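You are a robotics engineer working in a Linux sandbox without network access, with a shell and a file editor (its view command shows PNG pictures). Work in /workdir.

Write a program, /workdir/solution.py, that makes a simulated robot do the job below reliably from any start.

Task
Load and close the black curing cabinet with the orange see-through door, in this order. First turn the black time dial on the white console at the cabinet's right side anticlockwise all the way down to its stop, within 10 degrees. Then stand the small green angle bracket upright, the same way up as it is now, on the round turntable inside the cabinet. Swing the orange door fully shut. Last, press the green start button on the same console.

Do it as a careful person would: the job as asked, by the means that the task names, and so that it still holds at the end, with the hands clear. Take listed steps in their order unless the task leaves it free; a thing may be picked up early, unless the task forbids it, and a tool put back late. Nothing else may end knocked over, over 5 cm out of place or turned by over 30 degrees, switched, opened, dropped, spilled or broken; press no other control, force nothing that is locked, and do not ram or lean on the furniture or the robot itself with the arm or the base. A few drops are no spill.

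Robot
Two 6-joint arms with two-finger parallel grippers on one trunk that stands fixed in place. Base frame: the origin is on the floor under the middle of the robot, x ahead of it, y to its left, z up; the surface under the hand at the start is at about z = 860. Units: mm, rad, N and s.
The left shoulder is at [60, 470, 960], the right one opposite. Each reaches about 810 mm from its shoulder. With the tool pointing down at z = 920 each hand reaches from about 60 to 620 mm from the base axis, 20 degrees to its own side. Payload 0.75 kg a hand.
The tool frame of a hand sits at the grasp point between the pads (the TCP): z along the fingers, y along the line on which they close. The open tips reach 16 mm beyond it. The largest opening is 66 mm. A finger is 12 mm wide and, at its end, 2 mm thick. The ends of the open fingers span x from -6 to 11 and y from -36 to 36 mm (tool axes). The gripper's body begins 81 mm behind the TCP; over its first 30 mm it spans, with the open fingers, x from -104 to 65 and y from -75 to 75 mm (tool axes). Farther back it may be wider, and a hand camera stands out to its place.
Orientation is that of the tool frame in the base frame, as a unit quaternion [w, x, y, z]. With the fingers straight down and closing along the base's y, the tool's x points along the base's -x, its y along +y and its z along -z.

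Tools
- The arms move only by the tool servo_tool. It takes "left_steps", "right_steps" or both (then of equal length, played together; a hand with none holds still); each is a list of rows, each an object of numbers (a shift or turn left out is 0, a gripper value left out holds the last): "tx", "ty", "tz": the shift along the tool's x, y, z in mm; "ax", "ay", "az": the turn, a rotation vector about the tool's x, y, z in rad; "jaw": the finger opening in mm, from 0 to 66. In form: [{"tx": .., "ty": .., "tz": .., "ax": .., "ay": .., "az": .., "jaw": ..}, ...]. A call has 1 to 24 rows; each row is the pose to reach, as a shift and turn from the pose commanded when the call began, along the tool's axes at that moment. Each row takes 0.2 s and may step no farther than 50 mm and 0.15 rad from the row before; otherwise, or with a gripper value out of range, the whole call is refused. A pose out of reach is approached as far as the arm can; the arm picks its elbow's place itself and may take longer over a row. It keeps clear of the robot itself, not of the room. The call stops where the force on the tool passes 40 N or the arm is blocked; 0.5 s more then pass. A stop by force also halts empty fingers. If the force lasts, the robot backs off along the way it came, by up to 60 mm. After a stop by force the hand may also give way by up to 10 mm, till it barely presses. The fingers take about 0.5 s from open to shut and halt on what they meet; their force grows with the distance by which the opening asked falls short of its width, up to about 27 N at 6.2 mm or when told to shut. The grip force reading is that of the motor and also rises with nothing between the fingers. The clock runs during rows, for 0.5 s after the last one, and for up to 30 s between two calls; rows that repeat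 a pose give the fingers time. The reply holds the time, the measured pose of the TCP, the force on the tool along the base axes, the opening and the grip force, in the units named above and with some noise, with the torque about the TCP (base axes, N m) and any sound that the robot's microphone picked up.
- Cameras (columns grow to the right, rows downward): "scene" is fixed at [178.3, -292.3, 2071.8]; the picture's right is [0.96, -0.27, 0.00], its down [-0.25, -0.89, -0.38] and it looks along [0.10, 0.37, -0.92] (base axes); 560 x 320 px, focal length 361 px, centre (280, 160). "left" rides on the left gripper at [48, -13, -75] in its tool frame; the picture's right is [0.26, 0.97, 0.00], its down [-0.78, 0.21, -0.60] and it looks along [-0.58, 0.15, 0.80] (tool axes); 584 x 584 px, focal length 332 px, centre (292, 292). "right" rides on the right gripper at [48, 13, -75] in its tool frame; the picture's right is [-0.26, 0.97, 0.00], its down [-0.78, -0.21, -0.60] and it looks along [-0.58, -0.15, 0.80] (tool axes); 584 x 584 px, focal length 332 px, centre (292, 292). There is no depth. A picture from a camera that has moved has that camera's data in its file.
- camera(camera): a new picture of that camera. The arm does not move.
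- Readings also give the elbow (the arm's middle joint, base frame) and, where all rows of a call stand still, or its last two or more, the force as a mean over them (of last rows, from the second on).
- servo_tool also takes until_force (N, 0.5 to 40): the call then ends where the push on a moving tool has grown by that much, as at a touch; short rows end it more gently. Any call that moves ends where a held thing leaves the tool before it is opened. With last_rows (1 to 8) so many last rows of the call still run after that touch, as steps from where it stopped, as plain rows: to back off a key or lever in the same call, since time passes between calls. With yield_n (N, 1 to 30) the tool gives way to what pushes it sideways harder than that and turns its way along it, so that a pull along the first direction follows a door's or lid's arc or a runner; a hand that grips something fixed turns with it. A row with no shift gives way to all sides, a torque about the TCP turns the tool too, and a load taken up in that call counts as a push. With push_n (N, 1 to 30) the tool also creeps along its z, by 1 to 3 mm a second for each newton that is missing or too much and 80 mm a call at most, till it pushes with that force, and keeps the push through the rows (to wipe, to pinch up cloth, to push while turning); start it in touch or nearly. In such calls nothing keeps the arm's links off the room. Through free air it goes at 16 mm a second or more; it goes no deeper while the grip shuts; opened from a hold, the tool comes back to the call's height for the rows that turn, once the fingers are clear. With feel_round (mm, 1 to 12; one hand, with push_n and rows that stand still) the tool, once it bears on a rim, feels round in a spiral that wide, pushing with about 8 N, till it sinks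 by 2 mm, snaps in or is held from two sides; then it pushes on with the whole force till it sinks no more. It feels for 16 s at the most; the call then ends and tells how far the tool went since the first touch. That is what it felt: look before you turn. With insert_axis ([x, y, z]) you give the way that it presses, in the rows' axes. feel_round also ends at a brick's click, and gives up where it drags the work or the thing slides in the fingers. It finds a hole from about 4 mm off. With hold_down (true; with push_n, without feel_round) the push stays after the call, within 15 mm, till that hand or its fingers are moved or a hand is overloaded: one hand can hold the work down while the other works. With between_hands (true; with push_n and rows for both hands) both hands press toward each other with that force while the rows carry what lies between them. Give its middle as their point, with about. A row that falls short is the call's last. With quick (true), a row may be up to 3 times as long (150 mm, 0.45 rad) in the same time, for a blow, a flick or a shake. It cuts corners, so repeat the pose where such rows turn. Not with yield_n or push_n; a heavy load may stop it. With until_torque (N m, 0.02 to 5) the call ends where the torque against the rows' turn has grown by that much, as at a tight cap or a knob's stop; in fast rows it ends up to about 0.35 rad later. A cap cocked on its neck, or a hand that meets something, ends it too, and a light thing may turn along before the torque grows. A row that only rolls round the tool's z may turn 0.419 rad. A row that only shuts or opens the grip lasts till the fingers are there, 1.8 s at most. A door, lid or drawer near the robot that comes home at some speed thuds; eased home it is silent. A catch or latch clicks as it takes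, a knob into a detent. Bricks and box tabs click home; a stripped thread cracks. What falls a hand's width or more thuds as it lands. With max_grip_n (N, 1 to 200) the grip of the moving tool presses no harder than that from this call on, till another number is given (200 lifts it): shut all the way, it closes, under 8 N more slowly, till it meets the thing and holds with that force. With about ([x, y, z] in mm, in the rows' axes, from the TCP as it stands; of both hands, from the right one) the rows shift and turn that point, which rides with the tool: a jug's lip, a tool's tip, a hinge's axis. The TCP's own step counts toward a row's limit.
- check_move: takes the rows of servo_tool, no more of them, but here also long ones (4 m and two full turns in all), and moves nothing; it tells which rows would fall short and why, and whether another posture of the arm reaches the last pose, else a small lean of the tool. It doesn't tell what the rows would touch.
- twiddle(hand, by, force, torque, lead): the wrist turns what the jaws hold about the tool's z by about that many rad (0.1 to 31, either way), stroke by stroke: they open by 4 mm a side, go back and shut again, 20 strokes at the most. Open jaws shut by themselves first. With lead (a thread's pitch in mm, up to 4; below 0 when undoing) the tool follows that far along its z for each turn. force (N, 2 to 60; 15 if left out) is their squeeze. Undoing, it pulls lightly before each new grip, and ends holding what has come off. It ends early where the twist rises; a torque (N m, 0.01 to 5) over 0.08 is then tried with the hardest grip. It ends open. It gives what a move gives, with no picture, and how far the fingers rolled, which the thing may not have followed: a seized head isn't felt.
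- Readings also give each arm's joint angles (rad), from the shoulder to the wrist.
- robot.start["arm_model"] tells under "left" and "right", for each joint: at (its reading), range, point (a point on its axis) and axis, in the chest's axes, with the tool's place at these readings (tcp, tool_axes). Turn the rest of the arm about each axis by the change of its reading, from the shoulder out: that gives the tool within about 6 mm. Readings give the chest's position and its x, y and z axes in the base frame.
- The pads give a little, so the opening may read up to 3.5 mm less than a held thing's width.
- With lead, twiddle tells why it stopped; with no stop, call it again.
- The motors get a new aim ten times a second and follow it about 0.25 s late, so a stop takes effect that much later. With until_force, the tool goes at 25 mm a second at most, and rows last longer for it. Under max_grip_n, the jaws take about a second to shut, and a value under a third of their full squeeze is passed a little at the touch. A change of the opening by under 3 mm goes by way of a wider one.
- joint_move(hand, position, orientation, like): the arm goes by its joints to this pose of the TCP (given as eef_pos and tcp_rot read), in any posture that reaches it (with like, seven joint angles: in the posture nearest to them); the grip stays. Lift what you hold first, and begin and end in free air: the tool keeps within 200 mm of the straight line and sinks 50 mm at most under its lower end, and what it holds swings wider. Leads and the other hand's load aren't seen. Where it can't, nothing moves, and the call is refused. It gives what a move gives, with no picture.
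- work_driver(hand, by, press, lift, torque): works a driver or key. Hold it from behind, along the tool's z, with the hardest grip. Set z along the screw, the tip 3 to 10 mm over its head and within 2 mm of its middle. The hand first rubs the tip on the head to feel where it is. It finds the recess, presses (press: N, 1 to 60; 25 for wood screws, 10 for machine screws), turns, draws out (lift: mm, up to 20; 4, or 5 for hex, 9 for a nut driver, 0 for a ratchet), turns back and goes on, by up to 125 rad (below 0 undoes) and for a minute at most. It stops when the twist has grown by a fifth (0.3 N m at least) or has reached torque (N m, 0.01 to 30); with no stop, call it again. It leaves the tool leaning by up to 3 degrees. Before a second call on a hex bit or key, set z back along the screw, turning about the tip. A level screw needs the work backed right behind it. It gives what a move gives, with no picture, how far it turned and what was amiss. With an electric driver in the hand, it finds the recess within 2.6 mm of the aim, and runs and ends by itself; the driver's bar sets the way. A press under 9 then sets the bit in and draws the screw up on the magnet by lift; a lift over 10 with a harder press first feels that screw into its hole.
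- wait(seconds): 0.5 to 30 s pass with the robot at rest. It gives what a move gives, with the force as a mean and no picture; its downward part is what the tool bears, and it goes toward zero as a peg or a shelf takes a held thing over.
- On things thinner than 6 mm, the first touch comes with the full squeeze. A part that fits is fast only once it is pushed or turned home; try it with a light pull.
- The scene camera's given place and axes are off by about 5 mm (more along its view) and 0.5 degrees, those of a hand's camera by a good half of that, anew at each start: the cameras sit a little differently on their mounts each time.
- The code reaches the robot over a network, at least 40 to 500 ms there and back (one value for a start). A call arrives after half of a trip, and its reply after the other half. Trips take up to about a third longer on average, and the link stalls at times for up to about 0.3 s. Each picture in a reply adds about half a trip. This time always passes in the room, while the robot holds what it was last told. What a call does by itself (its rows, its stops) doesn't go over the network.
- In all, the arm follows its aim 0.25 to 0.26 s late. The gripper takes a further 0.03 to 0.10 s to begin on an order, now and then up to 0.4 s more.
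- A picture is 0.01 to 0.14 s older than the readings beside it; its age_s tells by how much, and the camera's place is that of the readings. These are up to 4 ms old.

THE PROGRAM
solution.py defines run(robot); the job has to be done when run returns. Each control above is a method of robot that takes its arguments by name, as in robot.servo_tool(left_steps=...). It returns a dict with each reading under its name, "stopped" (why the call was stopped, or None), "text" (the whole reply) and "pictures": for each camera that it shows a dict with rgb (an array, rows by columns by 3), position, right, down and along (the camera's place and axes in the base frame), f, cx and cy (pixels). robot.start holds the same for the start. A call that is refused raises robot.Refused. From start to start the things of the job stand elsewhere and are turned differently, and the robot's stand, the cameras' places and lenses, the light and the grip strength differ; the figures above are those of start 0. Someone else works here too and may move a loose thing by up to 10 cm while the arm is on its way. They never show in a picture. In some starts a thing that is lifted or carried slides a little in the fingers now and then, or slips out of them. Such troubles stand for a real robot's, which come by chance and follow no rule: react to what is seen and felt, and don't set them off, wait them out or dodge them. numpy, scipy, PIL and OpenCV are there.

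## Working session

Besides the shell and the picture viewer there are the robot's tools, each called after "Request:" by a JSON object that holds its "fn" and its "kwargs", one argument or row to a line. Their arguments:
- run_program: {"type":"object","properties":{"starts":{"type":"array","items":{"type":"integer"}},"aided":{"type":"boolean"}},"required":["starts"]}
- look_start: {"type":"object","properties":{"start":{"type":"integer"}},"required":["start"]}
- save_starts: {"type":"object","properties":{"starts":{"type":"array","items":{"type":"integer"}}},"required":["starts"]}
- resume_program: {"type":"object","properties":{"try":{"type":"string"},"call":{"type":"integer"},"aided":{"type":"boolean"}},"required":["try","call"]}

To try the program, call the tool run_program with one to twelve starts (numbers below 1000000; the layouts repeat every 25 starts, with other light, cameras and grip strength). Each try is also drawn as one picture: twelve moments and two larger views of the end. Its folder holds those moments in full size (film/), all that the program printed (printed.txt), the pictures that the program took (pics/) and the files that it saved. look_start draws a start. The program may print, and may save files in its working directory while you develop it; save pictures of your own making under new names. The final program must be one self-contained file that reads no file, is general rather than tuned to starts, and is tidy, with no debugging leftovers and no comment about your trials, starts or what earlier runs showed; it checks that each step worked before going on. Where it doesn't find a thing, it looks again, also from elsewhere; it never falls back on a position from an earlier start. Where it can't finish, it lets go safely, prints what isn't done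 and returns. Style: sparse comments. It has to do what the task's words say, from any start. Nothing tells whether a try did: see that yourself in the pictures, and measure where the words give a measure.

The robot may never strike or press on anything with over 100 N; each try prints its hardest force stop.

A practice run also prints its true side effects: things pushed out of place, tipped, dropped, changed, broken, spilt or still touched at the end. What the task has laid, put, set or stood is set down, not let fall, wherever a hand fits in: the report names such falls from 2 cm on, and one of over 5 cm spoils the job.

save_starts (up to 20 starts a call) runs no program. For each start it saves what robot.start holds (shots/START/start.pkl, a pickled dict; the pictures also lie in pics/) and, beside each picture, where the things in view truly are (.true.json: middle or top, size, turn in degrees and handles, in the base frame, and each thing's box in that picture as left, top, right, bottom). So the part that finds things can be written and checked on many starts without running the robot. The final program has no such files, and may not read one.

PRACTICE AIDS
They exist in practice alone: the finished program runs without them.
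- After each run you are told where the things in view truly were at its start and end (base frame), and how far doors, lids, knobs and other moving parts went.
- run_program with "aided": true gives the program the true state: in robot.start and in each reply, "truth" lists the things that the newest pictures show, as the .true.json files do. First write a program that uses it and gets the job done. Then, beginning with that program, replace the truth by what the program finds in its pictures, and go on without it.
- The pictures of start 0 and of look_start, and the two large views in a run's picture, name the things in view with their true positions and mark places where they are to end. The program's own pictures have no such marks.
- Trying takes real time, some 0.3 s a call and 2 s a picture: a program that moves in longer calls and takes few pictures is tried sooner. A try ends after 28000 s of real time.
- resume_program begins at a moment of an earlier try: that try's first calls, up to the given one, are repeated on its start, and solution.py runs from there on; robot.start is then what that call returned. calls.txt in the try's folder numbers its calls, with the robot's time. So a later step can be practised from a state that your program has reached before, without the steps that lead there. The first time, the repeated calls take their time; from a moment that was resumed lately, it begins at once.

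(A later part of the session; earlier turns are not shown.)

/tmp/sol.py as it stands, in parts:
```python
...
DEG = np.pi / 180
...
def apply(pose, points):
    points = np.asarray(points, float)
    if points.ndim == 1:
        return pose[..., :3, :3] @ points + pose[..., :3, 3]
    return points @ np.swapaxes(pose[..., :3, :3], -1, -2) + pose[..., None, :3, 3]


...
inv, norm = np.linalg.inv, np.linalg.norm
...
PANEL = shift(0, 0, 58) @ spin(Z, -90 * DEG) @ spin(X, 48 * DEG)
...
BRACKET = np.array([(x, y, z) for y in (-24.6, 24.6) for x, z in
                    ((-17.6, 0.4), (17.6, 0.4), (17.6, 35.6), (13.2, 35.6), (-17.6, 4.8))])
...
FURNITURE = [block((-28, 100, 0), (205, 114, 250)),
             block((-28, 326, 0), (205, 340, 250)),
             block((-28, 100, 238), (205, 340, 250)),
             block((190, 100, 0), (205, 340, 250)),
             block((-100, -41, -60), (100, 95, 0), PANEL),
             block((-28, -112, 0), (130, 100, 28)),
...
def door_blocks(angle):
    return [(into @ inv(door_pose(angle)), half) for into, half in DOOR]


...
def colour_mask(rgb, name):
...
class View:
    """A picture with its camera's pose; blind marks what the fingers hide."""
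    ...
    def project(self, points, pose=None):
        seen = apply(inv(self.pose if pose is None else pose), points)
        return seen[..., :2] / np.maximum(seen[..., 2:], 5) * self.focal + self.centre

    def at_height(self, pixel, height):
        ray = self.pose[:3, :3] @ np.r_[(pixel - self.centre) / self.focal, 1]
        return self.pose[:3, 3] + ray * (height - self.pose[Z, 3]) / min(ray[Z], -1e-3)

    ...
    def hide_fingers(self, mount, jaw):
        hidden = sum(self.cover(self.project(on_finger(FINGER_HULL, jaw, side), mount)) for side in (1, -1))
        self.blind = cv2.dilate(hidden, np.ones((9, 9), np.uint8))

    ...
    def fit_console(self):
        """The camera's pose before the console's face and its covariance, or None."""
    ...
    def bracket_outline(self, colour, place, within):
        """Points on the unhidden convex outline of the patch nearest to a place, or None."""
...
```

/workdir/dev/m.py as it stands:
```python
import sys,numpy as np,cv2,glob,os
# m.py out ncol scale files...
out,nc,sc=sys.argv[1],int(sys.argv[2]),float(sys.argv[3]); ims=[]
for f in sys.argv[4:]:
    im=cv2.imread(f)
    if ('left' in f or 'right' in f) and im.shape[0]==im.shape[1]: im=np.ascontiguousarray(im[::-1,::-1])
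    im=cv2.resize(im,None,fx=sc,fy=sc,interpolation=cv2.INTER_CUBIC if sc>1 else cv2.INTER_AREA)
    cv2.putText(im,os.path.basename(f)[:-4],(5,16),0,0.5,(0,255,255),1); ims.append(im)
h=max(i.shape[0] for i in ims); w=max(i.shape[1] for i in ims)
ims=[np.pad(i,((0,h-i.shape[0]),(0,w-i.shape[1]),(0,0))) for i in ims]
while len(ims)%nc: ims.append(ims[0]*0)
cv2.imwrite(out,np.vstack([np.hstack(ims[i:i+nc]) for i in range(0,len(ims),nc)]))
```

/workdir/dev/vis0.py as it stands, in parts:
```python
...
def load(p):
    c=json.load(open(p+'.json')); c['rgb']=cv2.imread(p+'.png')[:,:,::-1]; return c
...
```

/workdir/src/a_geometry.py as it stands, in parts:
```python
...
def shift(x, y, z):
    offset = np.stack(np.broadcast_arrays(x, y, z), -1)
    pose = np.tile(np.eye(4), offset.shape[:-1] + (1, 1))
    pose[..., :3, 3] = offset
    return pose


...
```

Request:
{"fn": "run_program", "kwargs": {
  "starts": [8]
}}

```text
start 8: the program ran to its end; ended at 105 s after 66 calls; force stops 0; side effects: none; picture: runs/007_start8/film.png
truly, at the start (base frame, mm): curing cabinet time dial middle [484.0, -310.0, 925.0], turned to 100.0 degrees (shut 0.0, open 100.0); resin bracket middle [339.0, -149.0, 878.0], turned -69.0 degrees; curing cabinet door middle [336.0, 46.0, 991.0], turned to 100.0 degrees (shut 0.0, open 105.0); curing cabinet start button middle [488.0, -377.0, 921.0], slid to -0.0 (shut 0.0, open 3.0); filament spool middle [355.0, 570.0, 885.0], turned -90.0 degrees; resin bracket middle [345.0, 408.0, 878.0], turned -88.0 degrees; curing cabinet power switch middle [486.0, -243.0, 931.0], turned to 44.0 degrees (shut 0.0, open 44.0); filament dryer lid middle [577.0, 465.0, 951.0], turned to -0.0 degrees (shut 0.0, open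 92.0); resin bracket middle [345.0, 228.0, 878.0], turned -95.0 degrees; filament dryer start button middle [494.0, 183.0, 917.0], slid to -0.0 (shut 0.0, open 3.0)
truly, at the end (base frame, mm): curing cabinet time dial middle [484.0, -310.0, 925.0], turned to -0.0 degrees (shut 0.0, open 100.0); curing cabinet door middle [417.0, -88.0, 991.0], turned to 19.8 degrees (shut 0.0, open 105.0); curing cabinet start button middle [488.0, -377.0, 921.0], slid to -0.0 (shut 0.0, open 3.0); filament spool middle [355.0, 570.0, 885.0], turned -90.0 degrees; resin bracket middle [345.0, 408.0, 878.0], turned -88.0 degrees; filament dryer lid middle [577.0, 465.0, 951.0], turned to -0.0 degrees (shut 0.0, open 92.0); resin bracket middle [345.0, 228.0, 878.0], turned -95.0 degrees; vacuum chamber lid middle [571.0, -670.0, 977.0], turned to -0.0 degrees (shut 0.0, open 92.0)
truly, parts that move: curing cabinet time dial turns from 0 (shut) to 100 (open) degrees: 100 at the start, -0 to 100 on the way, -0 at the end; curing cabinet door turns from 0 (shut) to 105 (open) degrees: 100 at the start, 19.8 to 100 on the way, 19.8 at the end; curing cabinet start button slides from 0 (shut) to 3 (open) mm: -0 at the start, -0 to -0 on the way, -0 at the end; curing cabinet power switch turns from 0 (shut) to 44 (open) degrees: 44 at the start, 44 to 44 on the way, 44 at the end; filament dryer lid turns from 0 (shut) to 92 (open) degrees: -0 at the start, -0 to -0 on the way, -0 at the end; filament dryer start button slides from 0 (shut) to 3 (open) mm: -0 at the start, -0 to -0 on the way, -0 at the end; curing cabinet turntable turns from 0 (shut) to 360 (open) degrees: 0 at the start, -1.4 to 0 on the way, -1.4 at the end; vacuum chamber lid turns from 0 (shut) to 92 (open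) degrees: -0 at the start, -0 to -0 on the way, -0 at the end
Giving up: the door was not found. Not done: shut the door; put back what stood in the door's way; press start.
```

```bash
cd /workdir; cat runs/007_start8/log.txt; python dev/m.py /tmp/a.png 5 0.55 runs/007_start8/pics/0[0-9][1-9]_right.png runs/007_start8/pics/0[1-9]0_right.png
```

```text
resync [0.0s] right
follow [0.0s] #2 r t1.6 tcp[ 281. -310.  336.] e[-0.4 -0.3  1.3] 0.0d F[ -9  -5 -15] w66.0 q[ 62 -18 130   0 203  62]  
resync [0.0s] left
follow [0.0s] #4 l t3.4 tcp[300. 469. 335.] e[-0.6 -0.7  0.2] 0.1d F[ -9   1 -12] w65.9 q[  0 -29 141   0 203   0]  
follow [0.0s] #5 l t4.5 tcp[252. 470. 354.] e[ 2.3 -0.2 -2. ] 0.4d F[ 7 -1 12] w65.9 q[  0 -50 151   0 199  -1]  
follow [0.0s] #6 r t6.1 tcp[ 414. -318.  332.] e[ 1.5 -0.4 -0.3] 0.4d F[-14  -6 -13] w66.0 q[ 46   2 112 -11 176  38]  
view [0.1s] #7 right share0.50 dm[0. 0. 0.]
sight_console [0.0s] True cab[ 484.1 -307.9  859.1] h2.2 tilt0.0 off[-0.1  0.   0.2 -1.   2.4 -0.1] res[-0.1 -0.1 -0.1]
find_console [0.2s] DONE #7
follow [0.0s] #8 r t9.9 tcp[-151. -129.  221.] e[-1.3 -1.4 -1.7] 0.5d F[ 9 -2  6] w66.0 q[ -31  -63  225   68  109 -173]  
view [0.1s] #9 right share0.80 dm[-1.4 -1.8  1.3]
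sight_console [0.0s] True cab[ 484.1 -314.6  859.6] h-0.6 tilt0.0 off[ 0.  -0.1  0.1 -1.5  2.9  2.5] res[-0.5  0.1  0. ]
follow [0.0s] #10 r t13.4 tcp[-185.  -57.  219.] e[-0.8 -1.  -2.2] 0.5d F[8 2 8] w66.0 q[ 45 -83 235  -9  85  13]  
view [0.1s] #11 right share0.80 dm[-1.4 -1.8  1.3]
sight_console [0.1s] True cab[ 483.6 -314.4  859.3] h-0.6 tilt0.0 off[ 0.  -0.1  0.1 -1.5  3.   2.6] res[-0.7  0.4 -0.5]
follow [0.0s] #12 r t15.6 tcp[-192.   26.  224.] e[-0.3  1.6  1.8] 0.7d F[ -2 -10  -8] w66.0 q[115 -44 212 -79 131  87]  
view [0.1s] #13 right share0.80 dm[-1.4 -1.8  1.3]
sight_console [0.1s] True cab[ 483.8 -313.9  859.6] h-0.4 tilt0.0 off[ 0.   0.  -0.1 -1.4  3.1  2.4] res[-0.2 -1.1 -0.3]
follow [0.0s] #14 r t19.3 tcp[ -42. -138.  278.] e[ 1.3 -0.6 -0.7] 0.3d F[-15   4 -11] w66.0 q[-21   6 133  53 175 -91]  
view [0.1s] #15 right share0.80 dm[-1.4 -1.8  1.3]
sight_console [0.1s] True cab[ 483.9 -314.1  859.5] h-0.5 tilt0.0 off[ 0.   0.1 -0.1 -1.5  3.1  2.5] res[-1.   0.2 -0.1]
follow [0.0s] #16 r t21.6 tcp[ -1. -13. 163.] e[ 2.  -1.  -0.1] 0.4d F[3 0 7] w66.0 q[ 29  13 155   8 121 -33]  
view [0.1s] #17 right share0.80 dm[-1.4 -1.8  1.3]
sight_console [0.1s] True cab[ 483.8 -314.3  859.4] h-0.5 tilt0.0 off[ 0.   0.1 -0.2 -1.5  3.2  2.5] res[-0.3 -0.4 -0.5]
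read_dial [0.2s] 50.5
follow [0.0s] #18 r t26.1 tcp[-47.   1. 102.] e[-1.8  3.3 -0.2] 0.7d F[1 1 6] w34.1 q[  60  -10  228 -111   48  238]  
follow [0.0s] #19 r t27.1 tcp[-33.  -2.  91.] e[-0.3  0.3 -0. ] 0.3d F[-11  -5   1] w34.1 q[  57   -5  226 -119   45  244]  
follow [0.0s] #20 r t28.4 tcp[-20.  -4.  80.] e[-0.1 -0.9  1.1] 0.4d F[-12  -5   2] w34.1 q[  54    1  224 -127   42  251]  
grip [0.0s] #21 r 0 -> 8.9 F33.0
follow [0.0s] #22 r t34.5 tcp[-19.   3.  79.] e[0.7 0.3 0.5] 2.8d F[-9 -4  4] w9.2 q[  56    2  221 -123   44   71] T ['heard: click, click']
grip [0.0s] #23 r 34 -> 33.9 F0.1
follow [0.0s] #24 r t36.8 tcp[-47.   3.  99.] e[-2.  -0.6 -4. ] 0.7d F[13  7 -4] w33.9 q[  61   -9  226 -110   50   55]  
follow [0.0s] #25 r t39.6 tcp[-48.  -4. 139.] e[-1.   0.3 -0.8] 0.7d F[-10  -5  -2] w65.8 q[ 54 -19 219 -67  52  94]  
view [0.1s] #26 right share0.80 dm[-1.4 -1.8  1.3]
sight_console [0.1s] True cab[ 483.7 -314.3  859. ] h-0.5 tilt0.0 off[ 0.   0.1 -0.1 -1.5  3.1  2.5] res[-0.2  0.1 -0.3]
read_dial [0.2s] -49.1
turn_dial [1.1s] DONE #26
follow [0.0s] #27 r t43.2 tcp[-223.  123.  343.] e[ 1.2 -1.   0.2] 0.4d F[ -7 -10 -14] w65.8 q[ 96 -12 124  -2 176   4]  
view [0.1s] #28 right share0.80 dm[-1.4 -1.8  1.3]
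measure_door [0.2s] 100.5
follow [0.0s] #30 r t45.8 tcp[-167.  161.  155.] e[-0.4  1.3  0.9] 0.4d F[1 3 7] w65.8 q[ 89  17 150   0 146  29]  
view [0.1s] #31 right share0.83 dm[-1.4 -1.8  1.3]
find_bracket [0.1s] green [-153.   161.2   -0.8] h21.0 tilt0.2 miss0.32
plan_delivery [0.1s] right worth14.4 grasp[0] goal[ 76. 220.  22.] h0.0 tilt0.0
follow [0.0s] #32 r t49.4 tcp[-200.  142.   72.] e[ 0.1 -0.7 -2.3] 0.4d F[ 4 13 -4] w65.8 q[ 123   -8  236 -121   64  182]  
view [0.1s] #33 right share0.83 dm[-1.4 -1.8  1.3]
find_bracket [0.2s] green [-152.1  162.2    0.5] h21.4 tilt0.0 miss0.15
follow [0.0s] #34 r t51.0 tcp[-175.  151.   49.] e[ 0.2 -1.8 -1. ] 0.4d F[ -7 -10   2] w65.8 q[ 116    3  233 -134   56  191]  
follow [0.0s] #35 r t51.8 tcp[-176.  154.   50.] e[-0.7  1.1 -0.1] 0.3d F[-4 -9  2] w65.8 q[ 116    3  232 -135   56  191]  
view [0.1s] #36 right share0.83 dm[-1.4 -1.8  1.3]
find_bracket [0.1s] green [-152.8  162.1    0.7] h21.4 tilt0.0 miss0.16
follow [0.0s] #37 r t53.2 tcp[-167.  156.   41.] e[-0.2 -0.8  0.5] 0.2d F[ -7 -10   3] w65.8 q[ 113    7  231 -139   54  195]  
follow [0.0s] #38 r t54.6 tcp[-150.  164.   24.] e[-0.8  0.5  1.3] 0.1d F[-7 -9  3] w65.8 q[ 109   16  227 -150   51  204]  
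grip [0.0s] #39 r 0 -> 49.0 F32.8
follow [0.0s] #40 r t59.5 tcp[ 81. 219.  56.] e[-1.3 -2.1 -5.6] 0.8d F[-15 -16   0] w48.8 q[ 81  70 121 -83  80 128]  
view [0.0s] #41 right share0.83 dm[-1.4 -1.8  1.3]
check_hold [0.0s] 1.0554645871497124 [ 76.5 219.1  29.5] h0.3 tilt2.7
follow [0.0s] #42 r t60.5 tcp[ 78. 221.  56.] e[-1.5  1.4  0. ] 0.1d F[17 18 -4] w48.8 q[ 82  69 125 -93  79 138]  
follow [0.0s] #43 r t61.3 tcp[ 80. 220.  58.] e[ 0.6 -0.2  2.6] 0.5d F[12 13 -4] w48.8 q[ 82  69 125 -93  78 137]  
follow [0.0s] #44 r t62.1 tcp[ 80. 220.  52.] e[ 0.8 -0.3 -3.2] 0.3d F[-13 -14   2] w48.8 q[ 82  70 124 -93  79 138]  
follow [0.0s] #45 r t62.9 tcp[ 79. 220.  53.] e[ 0.2 -0.4 -2.1] 0.3d F[15 18 -4] w48.8 q[ 82  70 124 -93  79 138]  
follow [0.0s] #46 r t63.8 tcp[ 79. 220.  56.] e[ 0.3 -0.3  0.3] 0.1d F[13 15 -5] w48.8 q[ 82  69 124 -93  79 138]  
follow [0.0s] #47 r t64.8 tcp[ 81. 219.  50.] e[ 1.5 -1.1  2.6] 0.2d F[2 4 6] w48.8 q[ 82  70 125 -94  78 139] T 
grip [0.0s] #48 r 66.0 -> 65.7 F0.1
follow [0.0s] #49 r t67.6 tcp[ 13. 220.  71.] e[-0.1  0.6  4.2] 0.6d F[14 16 -4] w65.7 q[  93   53  148 -102   83  156]  
grip [0.0s] #50 r 66.0 -> 65.7 F0.0
view [0.1s] #51 right share0.83 dm[-1.4 -1.8  1.3]
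find_bracket [0.1s] green [ 75.1 218.8  22.7] h-0.3 tilt0.0 miss0.23
load_bracket [1.3s] DONE #51
follow [0.0s] #53 r t75.1 tcp[-230. -160.  358.] e[ 2.6 -1.9  0.7] 0.7d F[  1   2 -10] w65.7 q[  0 -49 149  -1 200   0]  
follow [0.0s] #54 l t79.9 tcp[-136.  414.  218.] e[-0.5 -1.3  1.5] 0.4d F[-12   9  -3] w0.0 q[-57  31 133 -87 154 165]  
follow [0.0s] #56 l t86.3 tcp[-88. 224. 213.] e[-0.4  0.4 -3.8] 0.3d F[-9 27 -8] w0.0 q[-120   75   61   66  120  -90] T 
follow [0.0s] #57 l t87.7 tcp[-130.  241.  232.] e[-0.3  1.2  2.9] 0.4d F[  9 -28   8] w0.0 q[-127   58   85   70  119 -101]  
follow [0.0s] #59 l t94.3 tcp[-241.  780.  359.] e[ 0.3 -2.2  1.3] 0.5d F[ 9 -3 10] w0.0 q[ -1 -50 149   0 200   0]  
follow [0.0s] #60 r t97.7 tcp[-176.   96.  343.] e[ 0.1 -0.8 -0.7] 0.7d F[ -9  -9 -14] w65.7 q[ 70  -5 116  18 183 -67]  
view [0.1s] #61 right share0.83 dm[-1.4 -1.8  1.3]
follow [0.0s] #62 r t99.3 tcp[-107.  138.  330.] e[-0.1 -1.5 -0.9] 0.6d F[-15 -12 -18] w65.7 q[ 68  25  82  16 187 -60]  
view [0.1s] #63 right share0.83 dm[-1.4 -1.8  1.3]
follow [0.0s] #64 r t101.6 tcp[-172.   -9.  383.] e[-0.4 -0.2  0.4] 0.6d F[10  6 14] w65.7 q[ 40 -18 115  21 197 -74]  
view [0.1s] #65 right share0.83 dm[-1.4 -1.8  1.3]
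  !measure_door: Trouble the door was not found
  !shut_door: Trouble the door was not found
follow [0.0s] #66 r t104.9 tcp[-233. -158.  359.] e[ 0.1 -0.3  1.5] 0.1d F[ 8  2 12] w65.7 q[  0 -50 149   0 200   0]  
```

View /tmp/a.png

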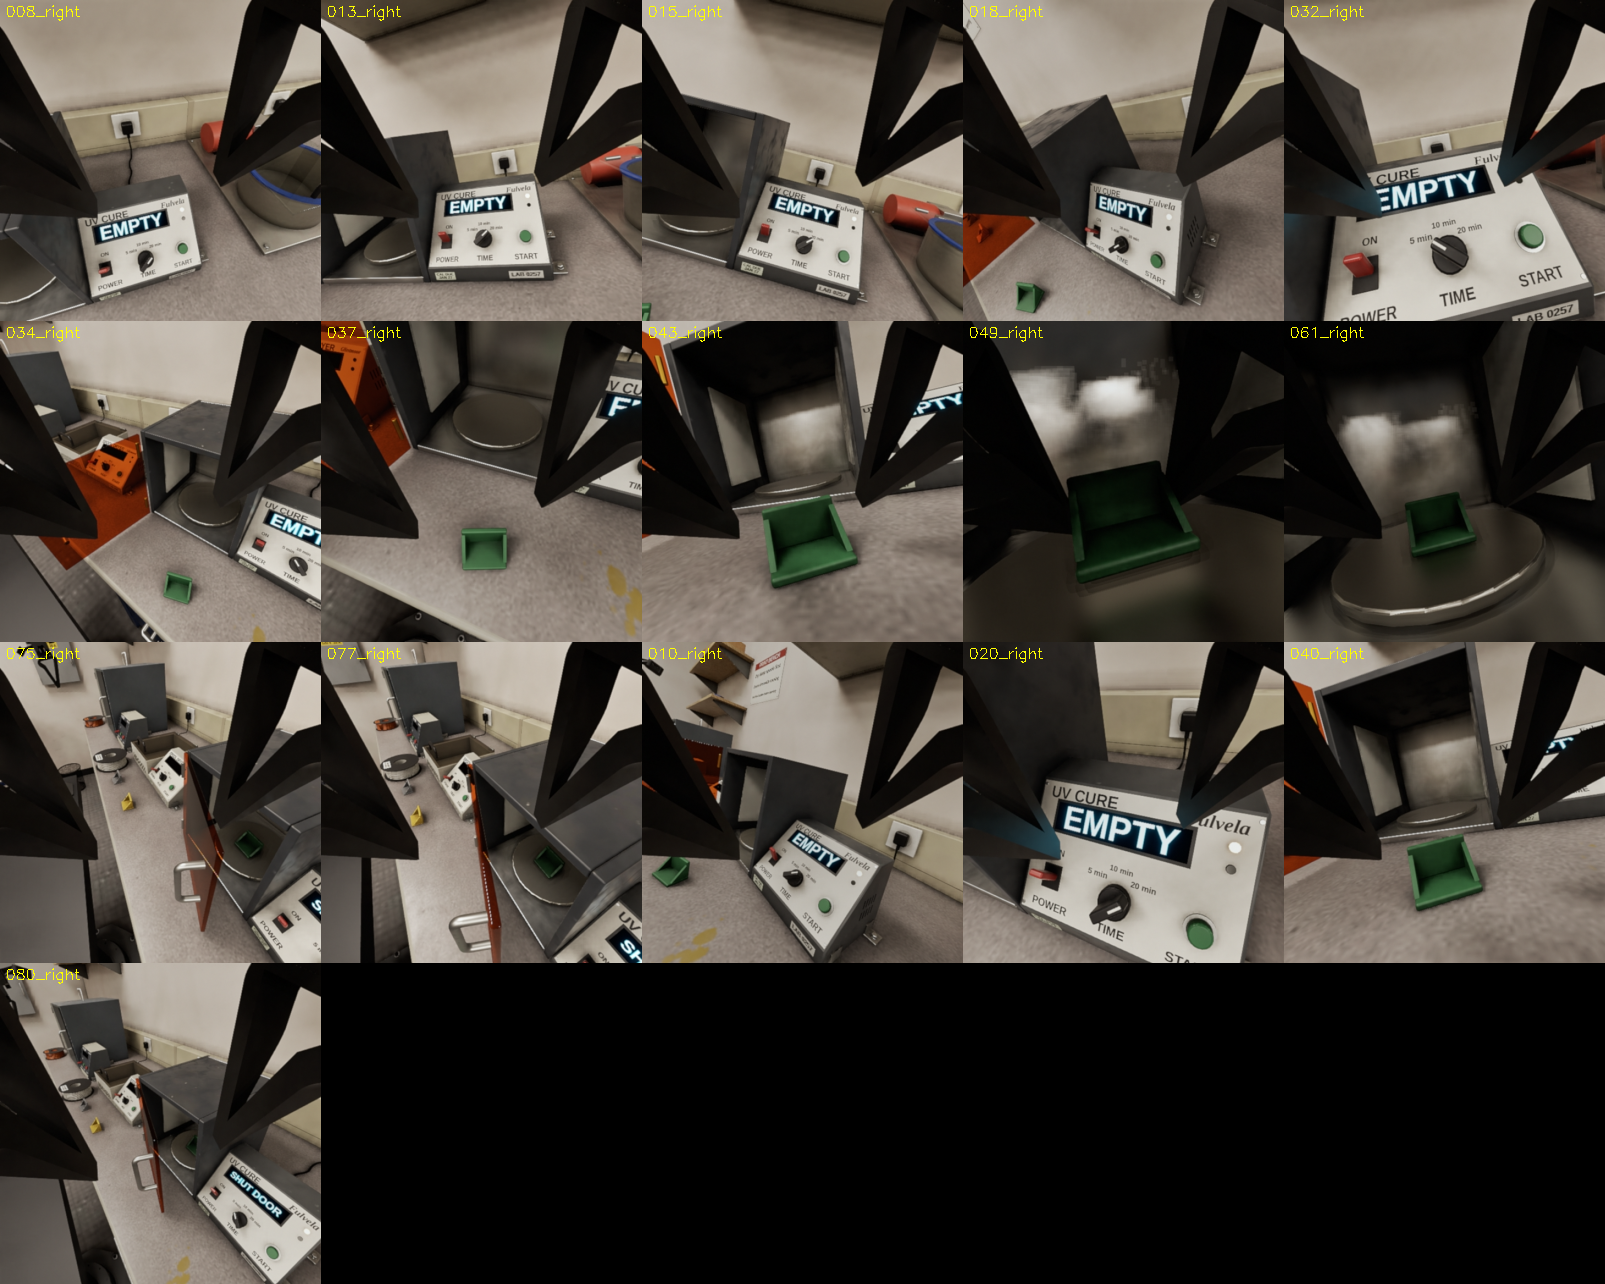

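```bash
cd /workdir; cat > dev/rv.py <<'E'
import sys,glob,pickle,json,os; sys.path.insert(0,'/tmp')
from sol import *
np.set_printoptions(suppress=True,linewidth=200,precision=1)
def views(run):
    run=glob.glob(f'/workdir/runs/{run}*')[0]
    V=pickle.load(open(run+'/views.pkl','rb')); fs=[f for f in sorted(glob.glob(run+'/pics/*.png')) if 'scene' not in f and not os.path.basename(f).startswith('000')]
    out={}
    for (n,side,pose,mount,width,tool,held),f in zip(V,fs):
        pic=dict(rgb=cv2.imread(f)[...,::-1],f=json.load(open(f[:-4]+'.json'))['f'],cx=292,cy=292)
        v=View(pic,pose); v.hide_fingers(mount,width); v.tool,v.held,v.mount,v.width,v.file=tool,held,mount,width,f; out[n]=v
    return out
def line(im,v,a,b,c,k=1):
    P=np.linspace(a,b,40); P=P[apply(inv(v.pose),P)[:,2]>30]
    if len(P)>1: cv2.polylines(im,[np.round(np.clip((v.project(P)+.5)*k-.5,-5e3,5e3)).astype(np.int32)],False,c,1,cv2.LINE_AA)
def boxes(im,v,bl,c=(0,255,255)):
    for into,half in bl:
        C=np.array(list(product((-1,1),repeat=3)))
        for i,j in product(range(8),repeat=2):
            if i<j and (C[i]!=C[j]).sum()==1: line(im,v,apply(inv(into),C[i]*half),apply(inv(into),C[j]*half),c)
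def brk(im,v,pose,c,k=1):
    P=apply(pose,BRACKET)
    for i in range(5):
        for a,b in ((i,(i+1)%5),(5+i,5+(i+1)%5),(i,i+5)): line(im,v,P[a],P[b],c,k)
def bgr(v,gamma=1): return np.ascontiguousarray((255*(v.rgb[...,::-1]/255.)**gamma).astype(np.uint8))
def save(ims,out='/tmp/a.png',nc=3):
    ims=[i[::-1,::-1] for i in ims]
    while len(ims)%nc: ims.append(ims[0]*0)
    cv2.imwrite(out,np.vstack([np.hstack(ims[i:i+nc]) for i in range(0,len(ims),nc)]))
E
cat > /tmp/o.py <<'E'
import sys; sys.path.insert(0,'dev')
from rv import *
V=views('007'); ims=[]
v=V[7]; v.pose=PANEL@v.fit_console()[0]
for n in (7,13,65,9):
    im=bgr(V[n],.7); boxes(im,V[n],FURNITURE[:8]+door_blocks((100 if n<60 else 19.8)*DEG)); ims.append(im)
v=V[41]; im=bgr(v,.5); e=v.tool@inv(v.held); brk(im,v,e,(0,255,255)); pts=v.bracket_outline('green',apply(e,(0,0,16)),45)
im[v.blind>0]=im[v.blind>0]//2+np.uint8([60,0,0])
for p in pts: cv2.circle(im,tuple(p.round().astype(int)),2,(0,0,255),-1)
ims.append(im); im=bgr(v,.5); im[colour_mask(v.rgb,'green')]=(255,0,255); ims.append(im)
save(ims)
v=V[7]
E
python /tmp/o.py
```

```text
Traceback (most recent call last):
  File "/tmp/o.py", line 4, in <module>
    v=V[7]; v.pose=PANEL@v.fit_console()[0]
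                         ~~~~~~~~~~~~~~~^^^
TypeError: 'NoneType' object is not subscriptable
```

View /tmp/a.png

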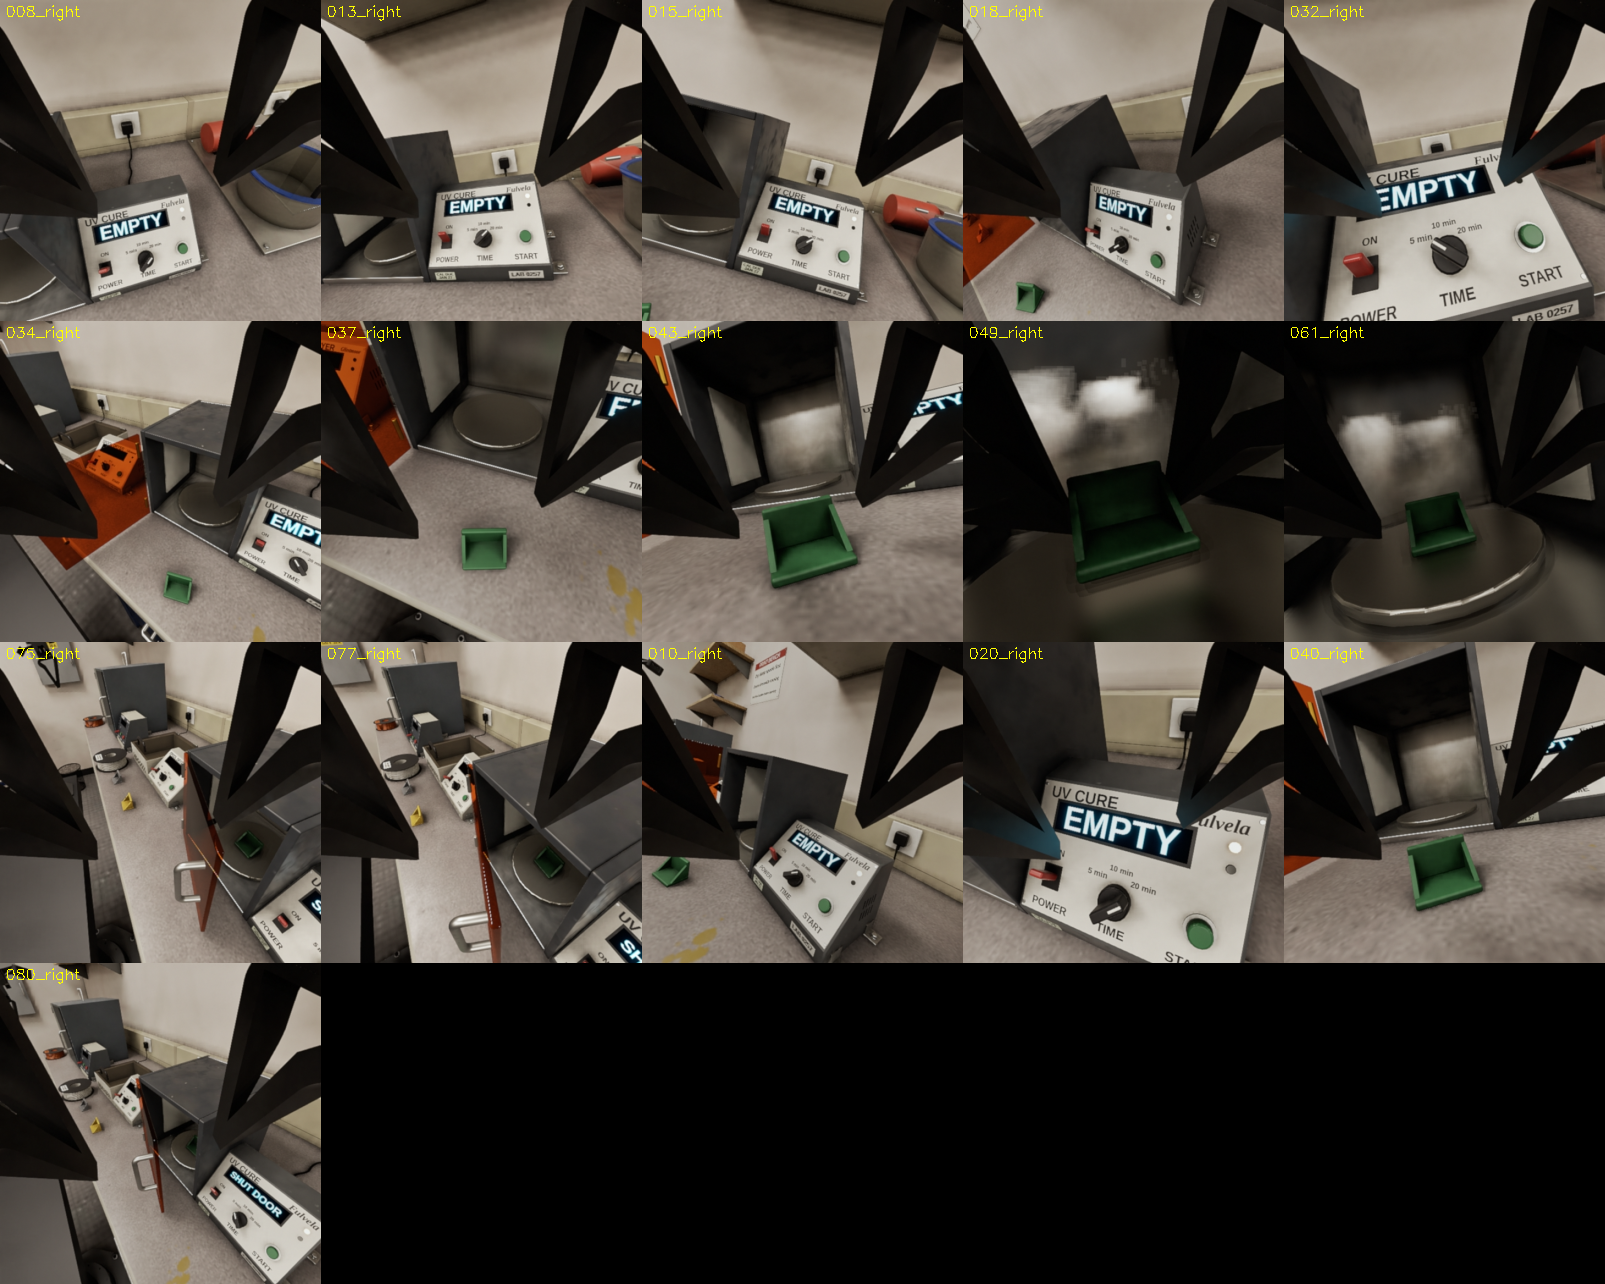

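```bash
cd /workdir; sed -i 's/^v=V\[7\]; v.pose=PANEL@v.fit_console()\[0\]/v=V[7]; v.pose=shift(-484,310,0)@v.pose; v.pose=PANEL@v.fit_console()[0]/' /tmp/o.py; python /tmp/o.py
```

```text
(no output)
```

View /tmp/a.png

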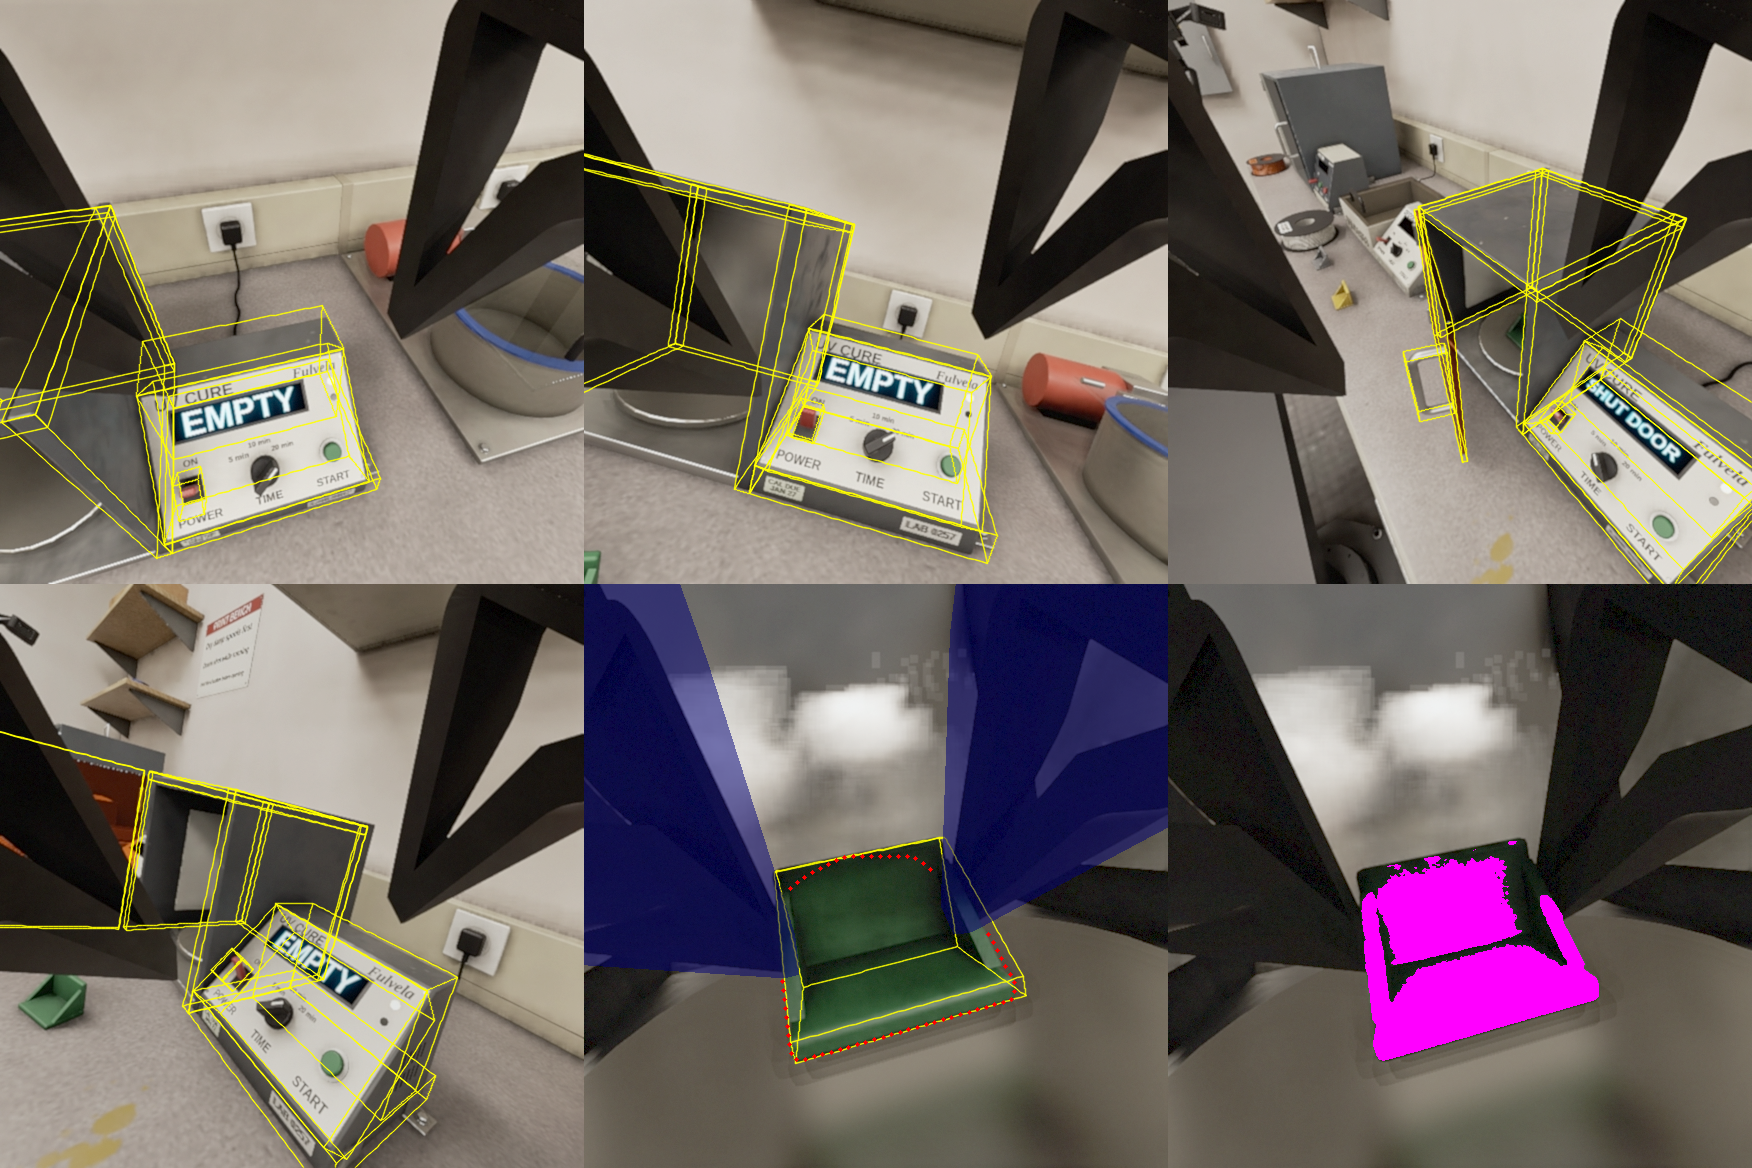

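```bash
cd /workdir; cat > /tmp/o.py <<'E'
import sys; sys.path.insert(0,'dev')
from rv import *
V=views('007'); ims=[]
v=V[7]; v.pose=shift(-484,310,0)@v.pose; v.pose=PANEL@v.fit_console()[0]
f=lambda x,y:np.array([583-x,583-y],float)
print('plate corner',v.at_height(f(483,462),0),v.at_height(f(345,258),0))
for p in [(460,318),(500,352),(580,367),(575,270)]: print('rim',v.at_height(f(*p),112))
for p in [(435,345),(470,392),(540,412)]: print('foot',v.at_height(f(*p),8))
r=V[41].rgb[::-1,::-1]
for p in [(215,300),(280,272),(340,262),(350,300),(280,320),(280,365),(300,430),(100,200),(300,520),(400,570)]: print(p,r[p[1]-2:p[1]+3,p[0]-2:p[0]+3].reshape(-1,3).mean(0),r[p[1]-2:p[1]+3,p[0]-2:p[0]+3].reshape(-1,3).std(0))
r=V[51].rgb[::-1,::-1]
for y in range(290,480,10): print(y,r[y,285:295].mean(0),end='; ')
E
python /tmp/o.py
```

```text
plate corner [ -34.5 -238.9    0. ] [ 388.1 -242.7    0. ]
rim [  81.5 -255.   112. ]
rim [  26.  -263.1  112. ]
rim [ -11.8 -325.   112. ]
rim [ 118.4 -461.6  112. ]
foot [ 125.1 -279.6    8. ]
foot [  42.6 -277.3    8. ]
foot [  -4.5 -340.7    8. ]
(215, 300) [3.  7.  2.4] [0.6 1.1 0.6]
(280, 272) [2.5 5.6 2.3] [1.  1.1 0.8]
(340, 262) [3.5 7.2 3.4] [1.1 1.4 1. ]
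(350, 300) [2.6 4.  2.4] [0.9 1.  0.9]
(280, 320) [ 6.1 15.   5.3] [0.8 0.9 0.7]
(280, 365) [ 8.5 21.   8.5] [1.6 3.3 1.4]
(300, 430) [40.  64.  38.7] [8.9 7.6 7.9]
(100, 200) [2.  1.6 1.6] [0.8 0.8 0.6]
(300, 520) [56.2 53.1 39.7] [1.8 1.5 1.3]
(400, 570) [39.  35.9 28.2] [0.8 0.9 0.8]
290 [86.2 79.5 68.4]; 300 [75.7 69.4 59.2]; 310 [67.9 62.5 52.1]; 320 [10.9 25.1  9.9]; 330 [ 8.6 23.5  8.3]; 340 [ 7.8 23.1  7.7]; 350 [ 8.6 23.2  8.5]; 360 [ 7.6 19.8  7.5]; 370 [ 4.6 14.   4.4]; 380 [ 4.1 17.2  4.9]; 390 [16.4 39.2 17.1]; 400 [27.4 56.4 29. ]; 410 [16.5 35.7 16.6]; 420 [ 9.1 13.   5.8]; 430 [20.  26.4 12.9]; 440 [24.2 29.4 16. ]; 450 [28.7 31.7 19.1]; 460 [33.6 33.7 22.8]; 470 [37.7 36.1 25.7]; 
```

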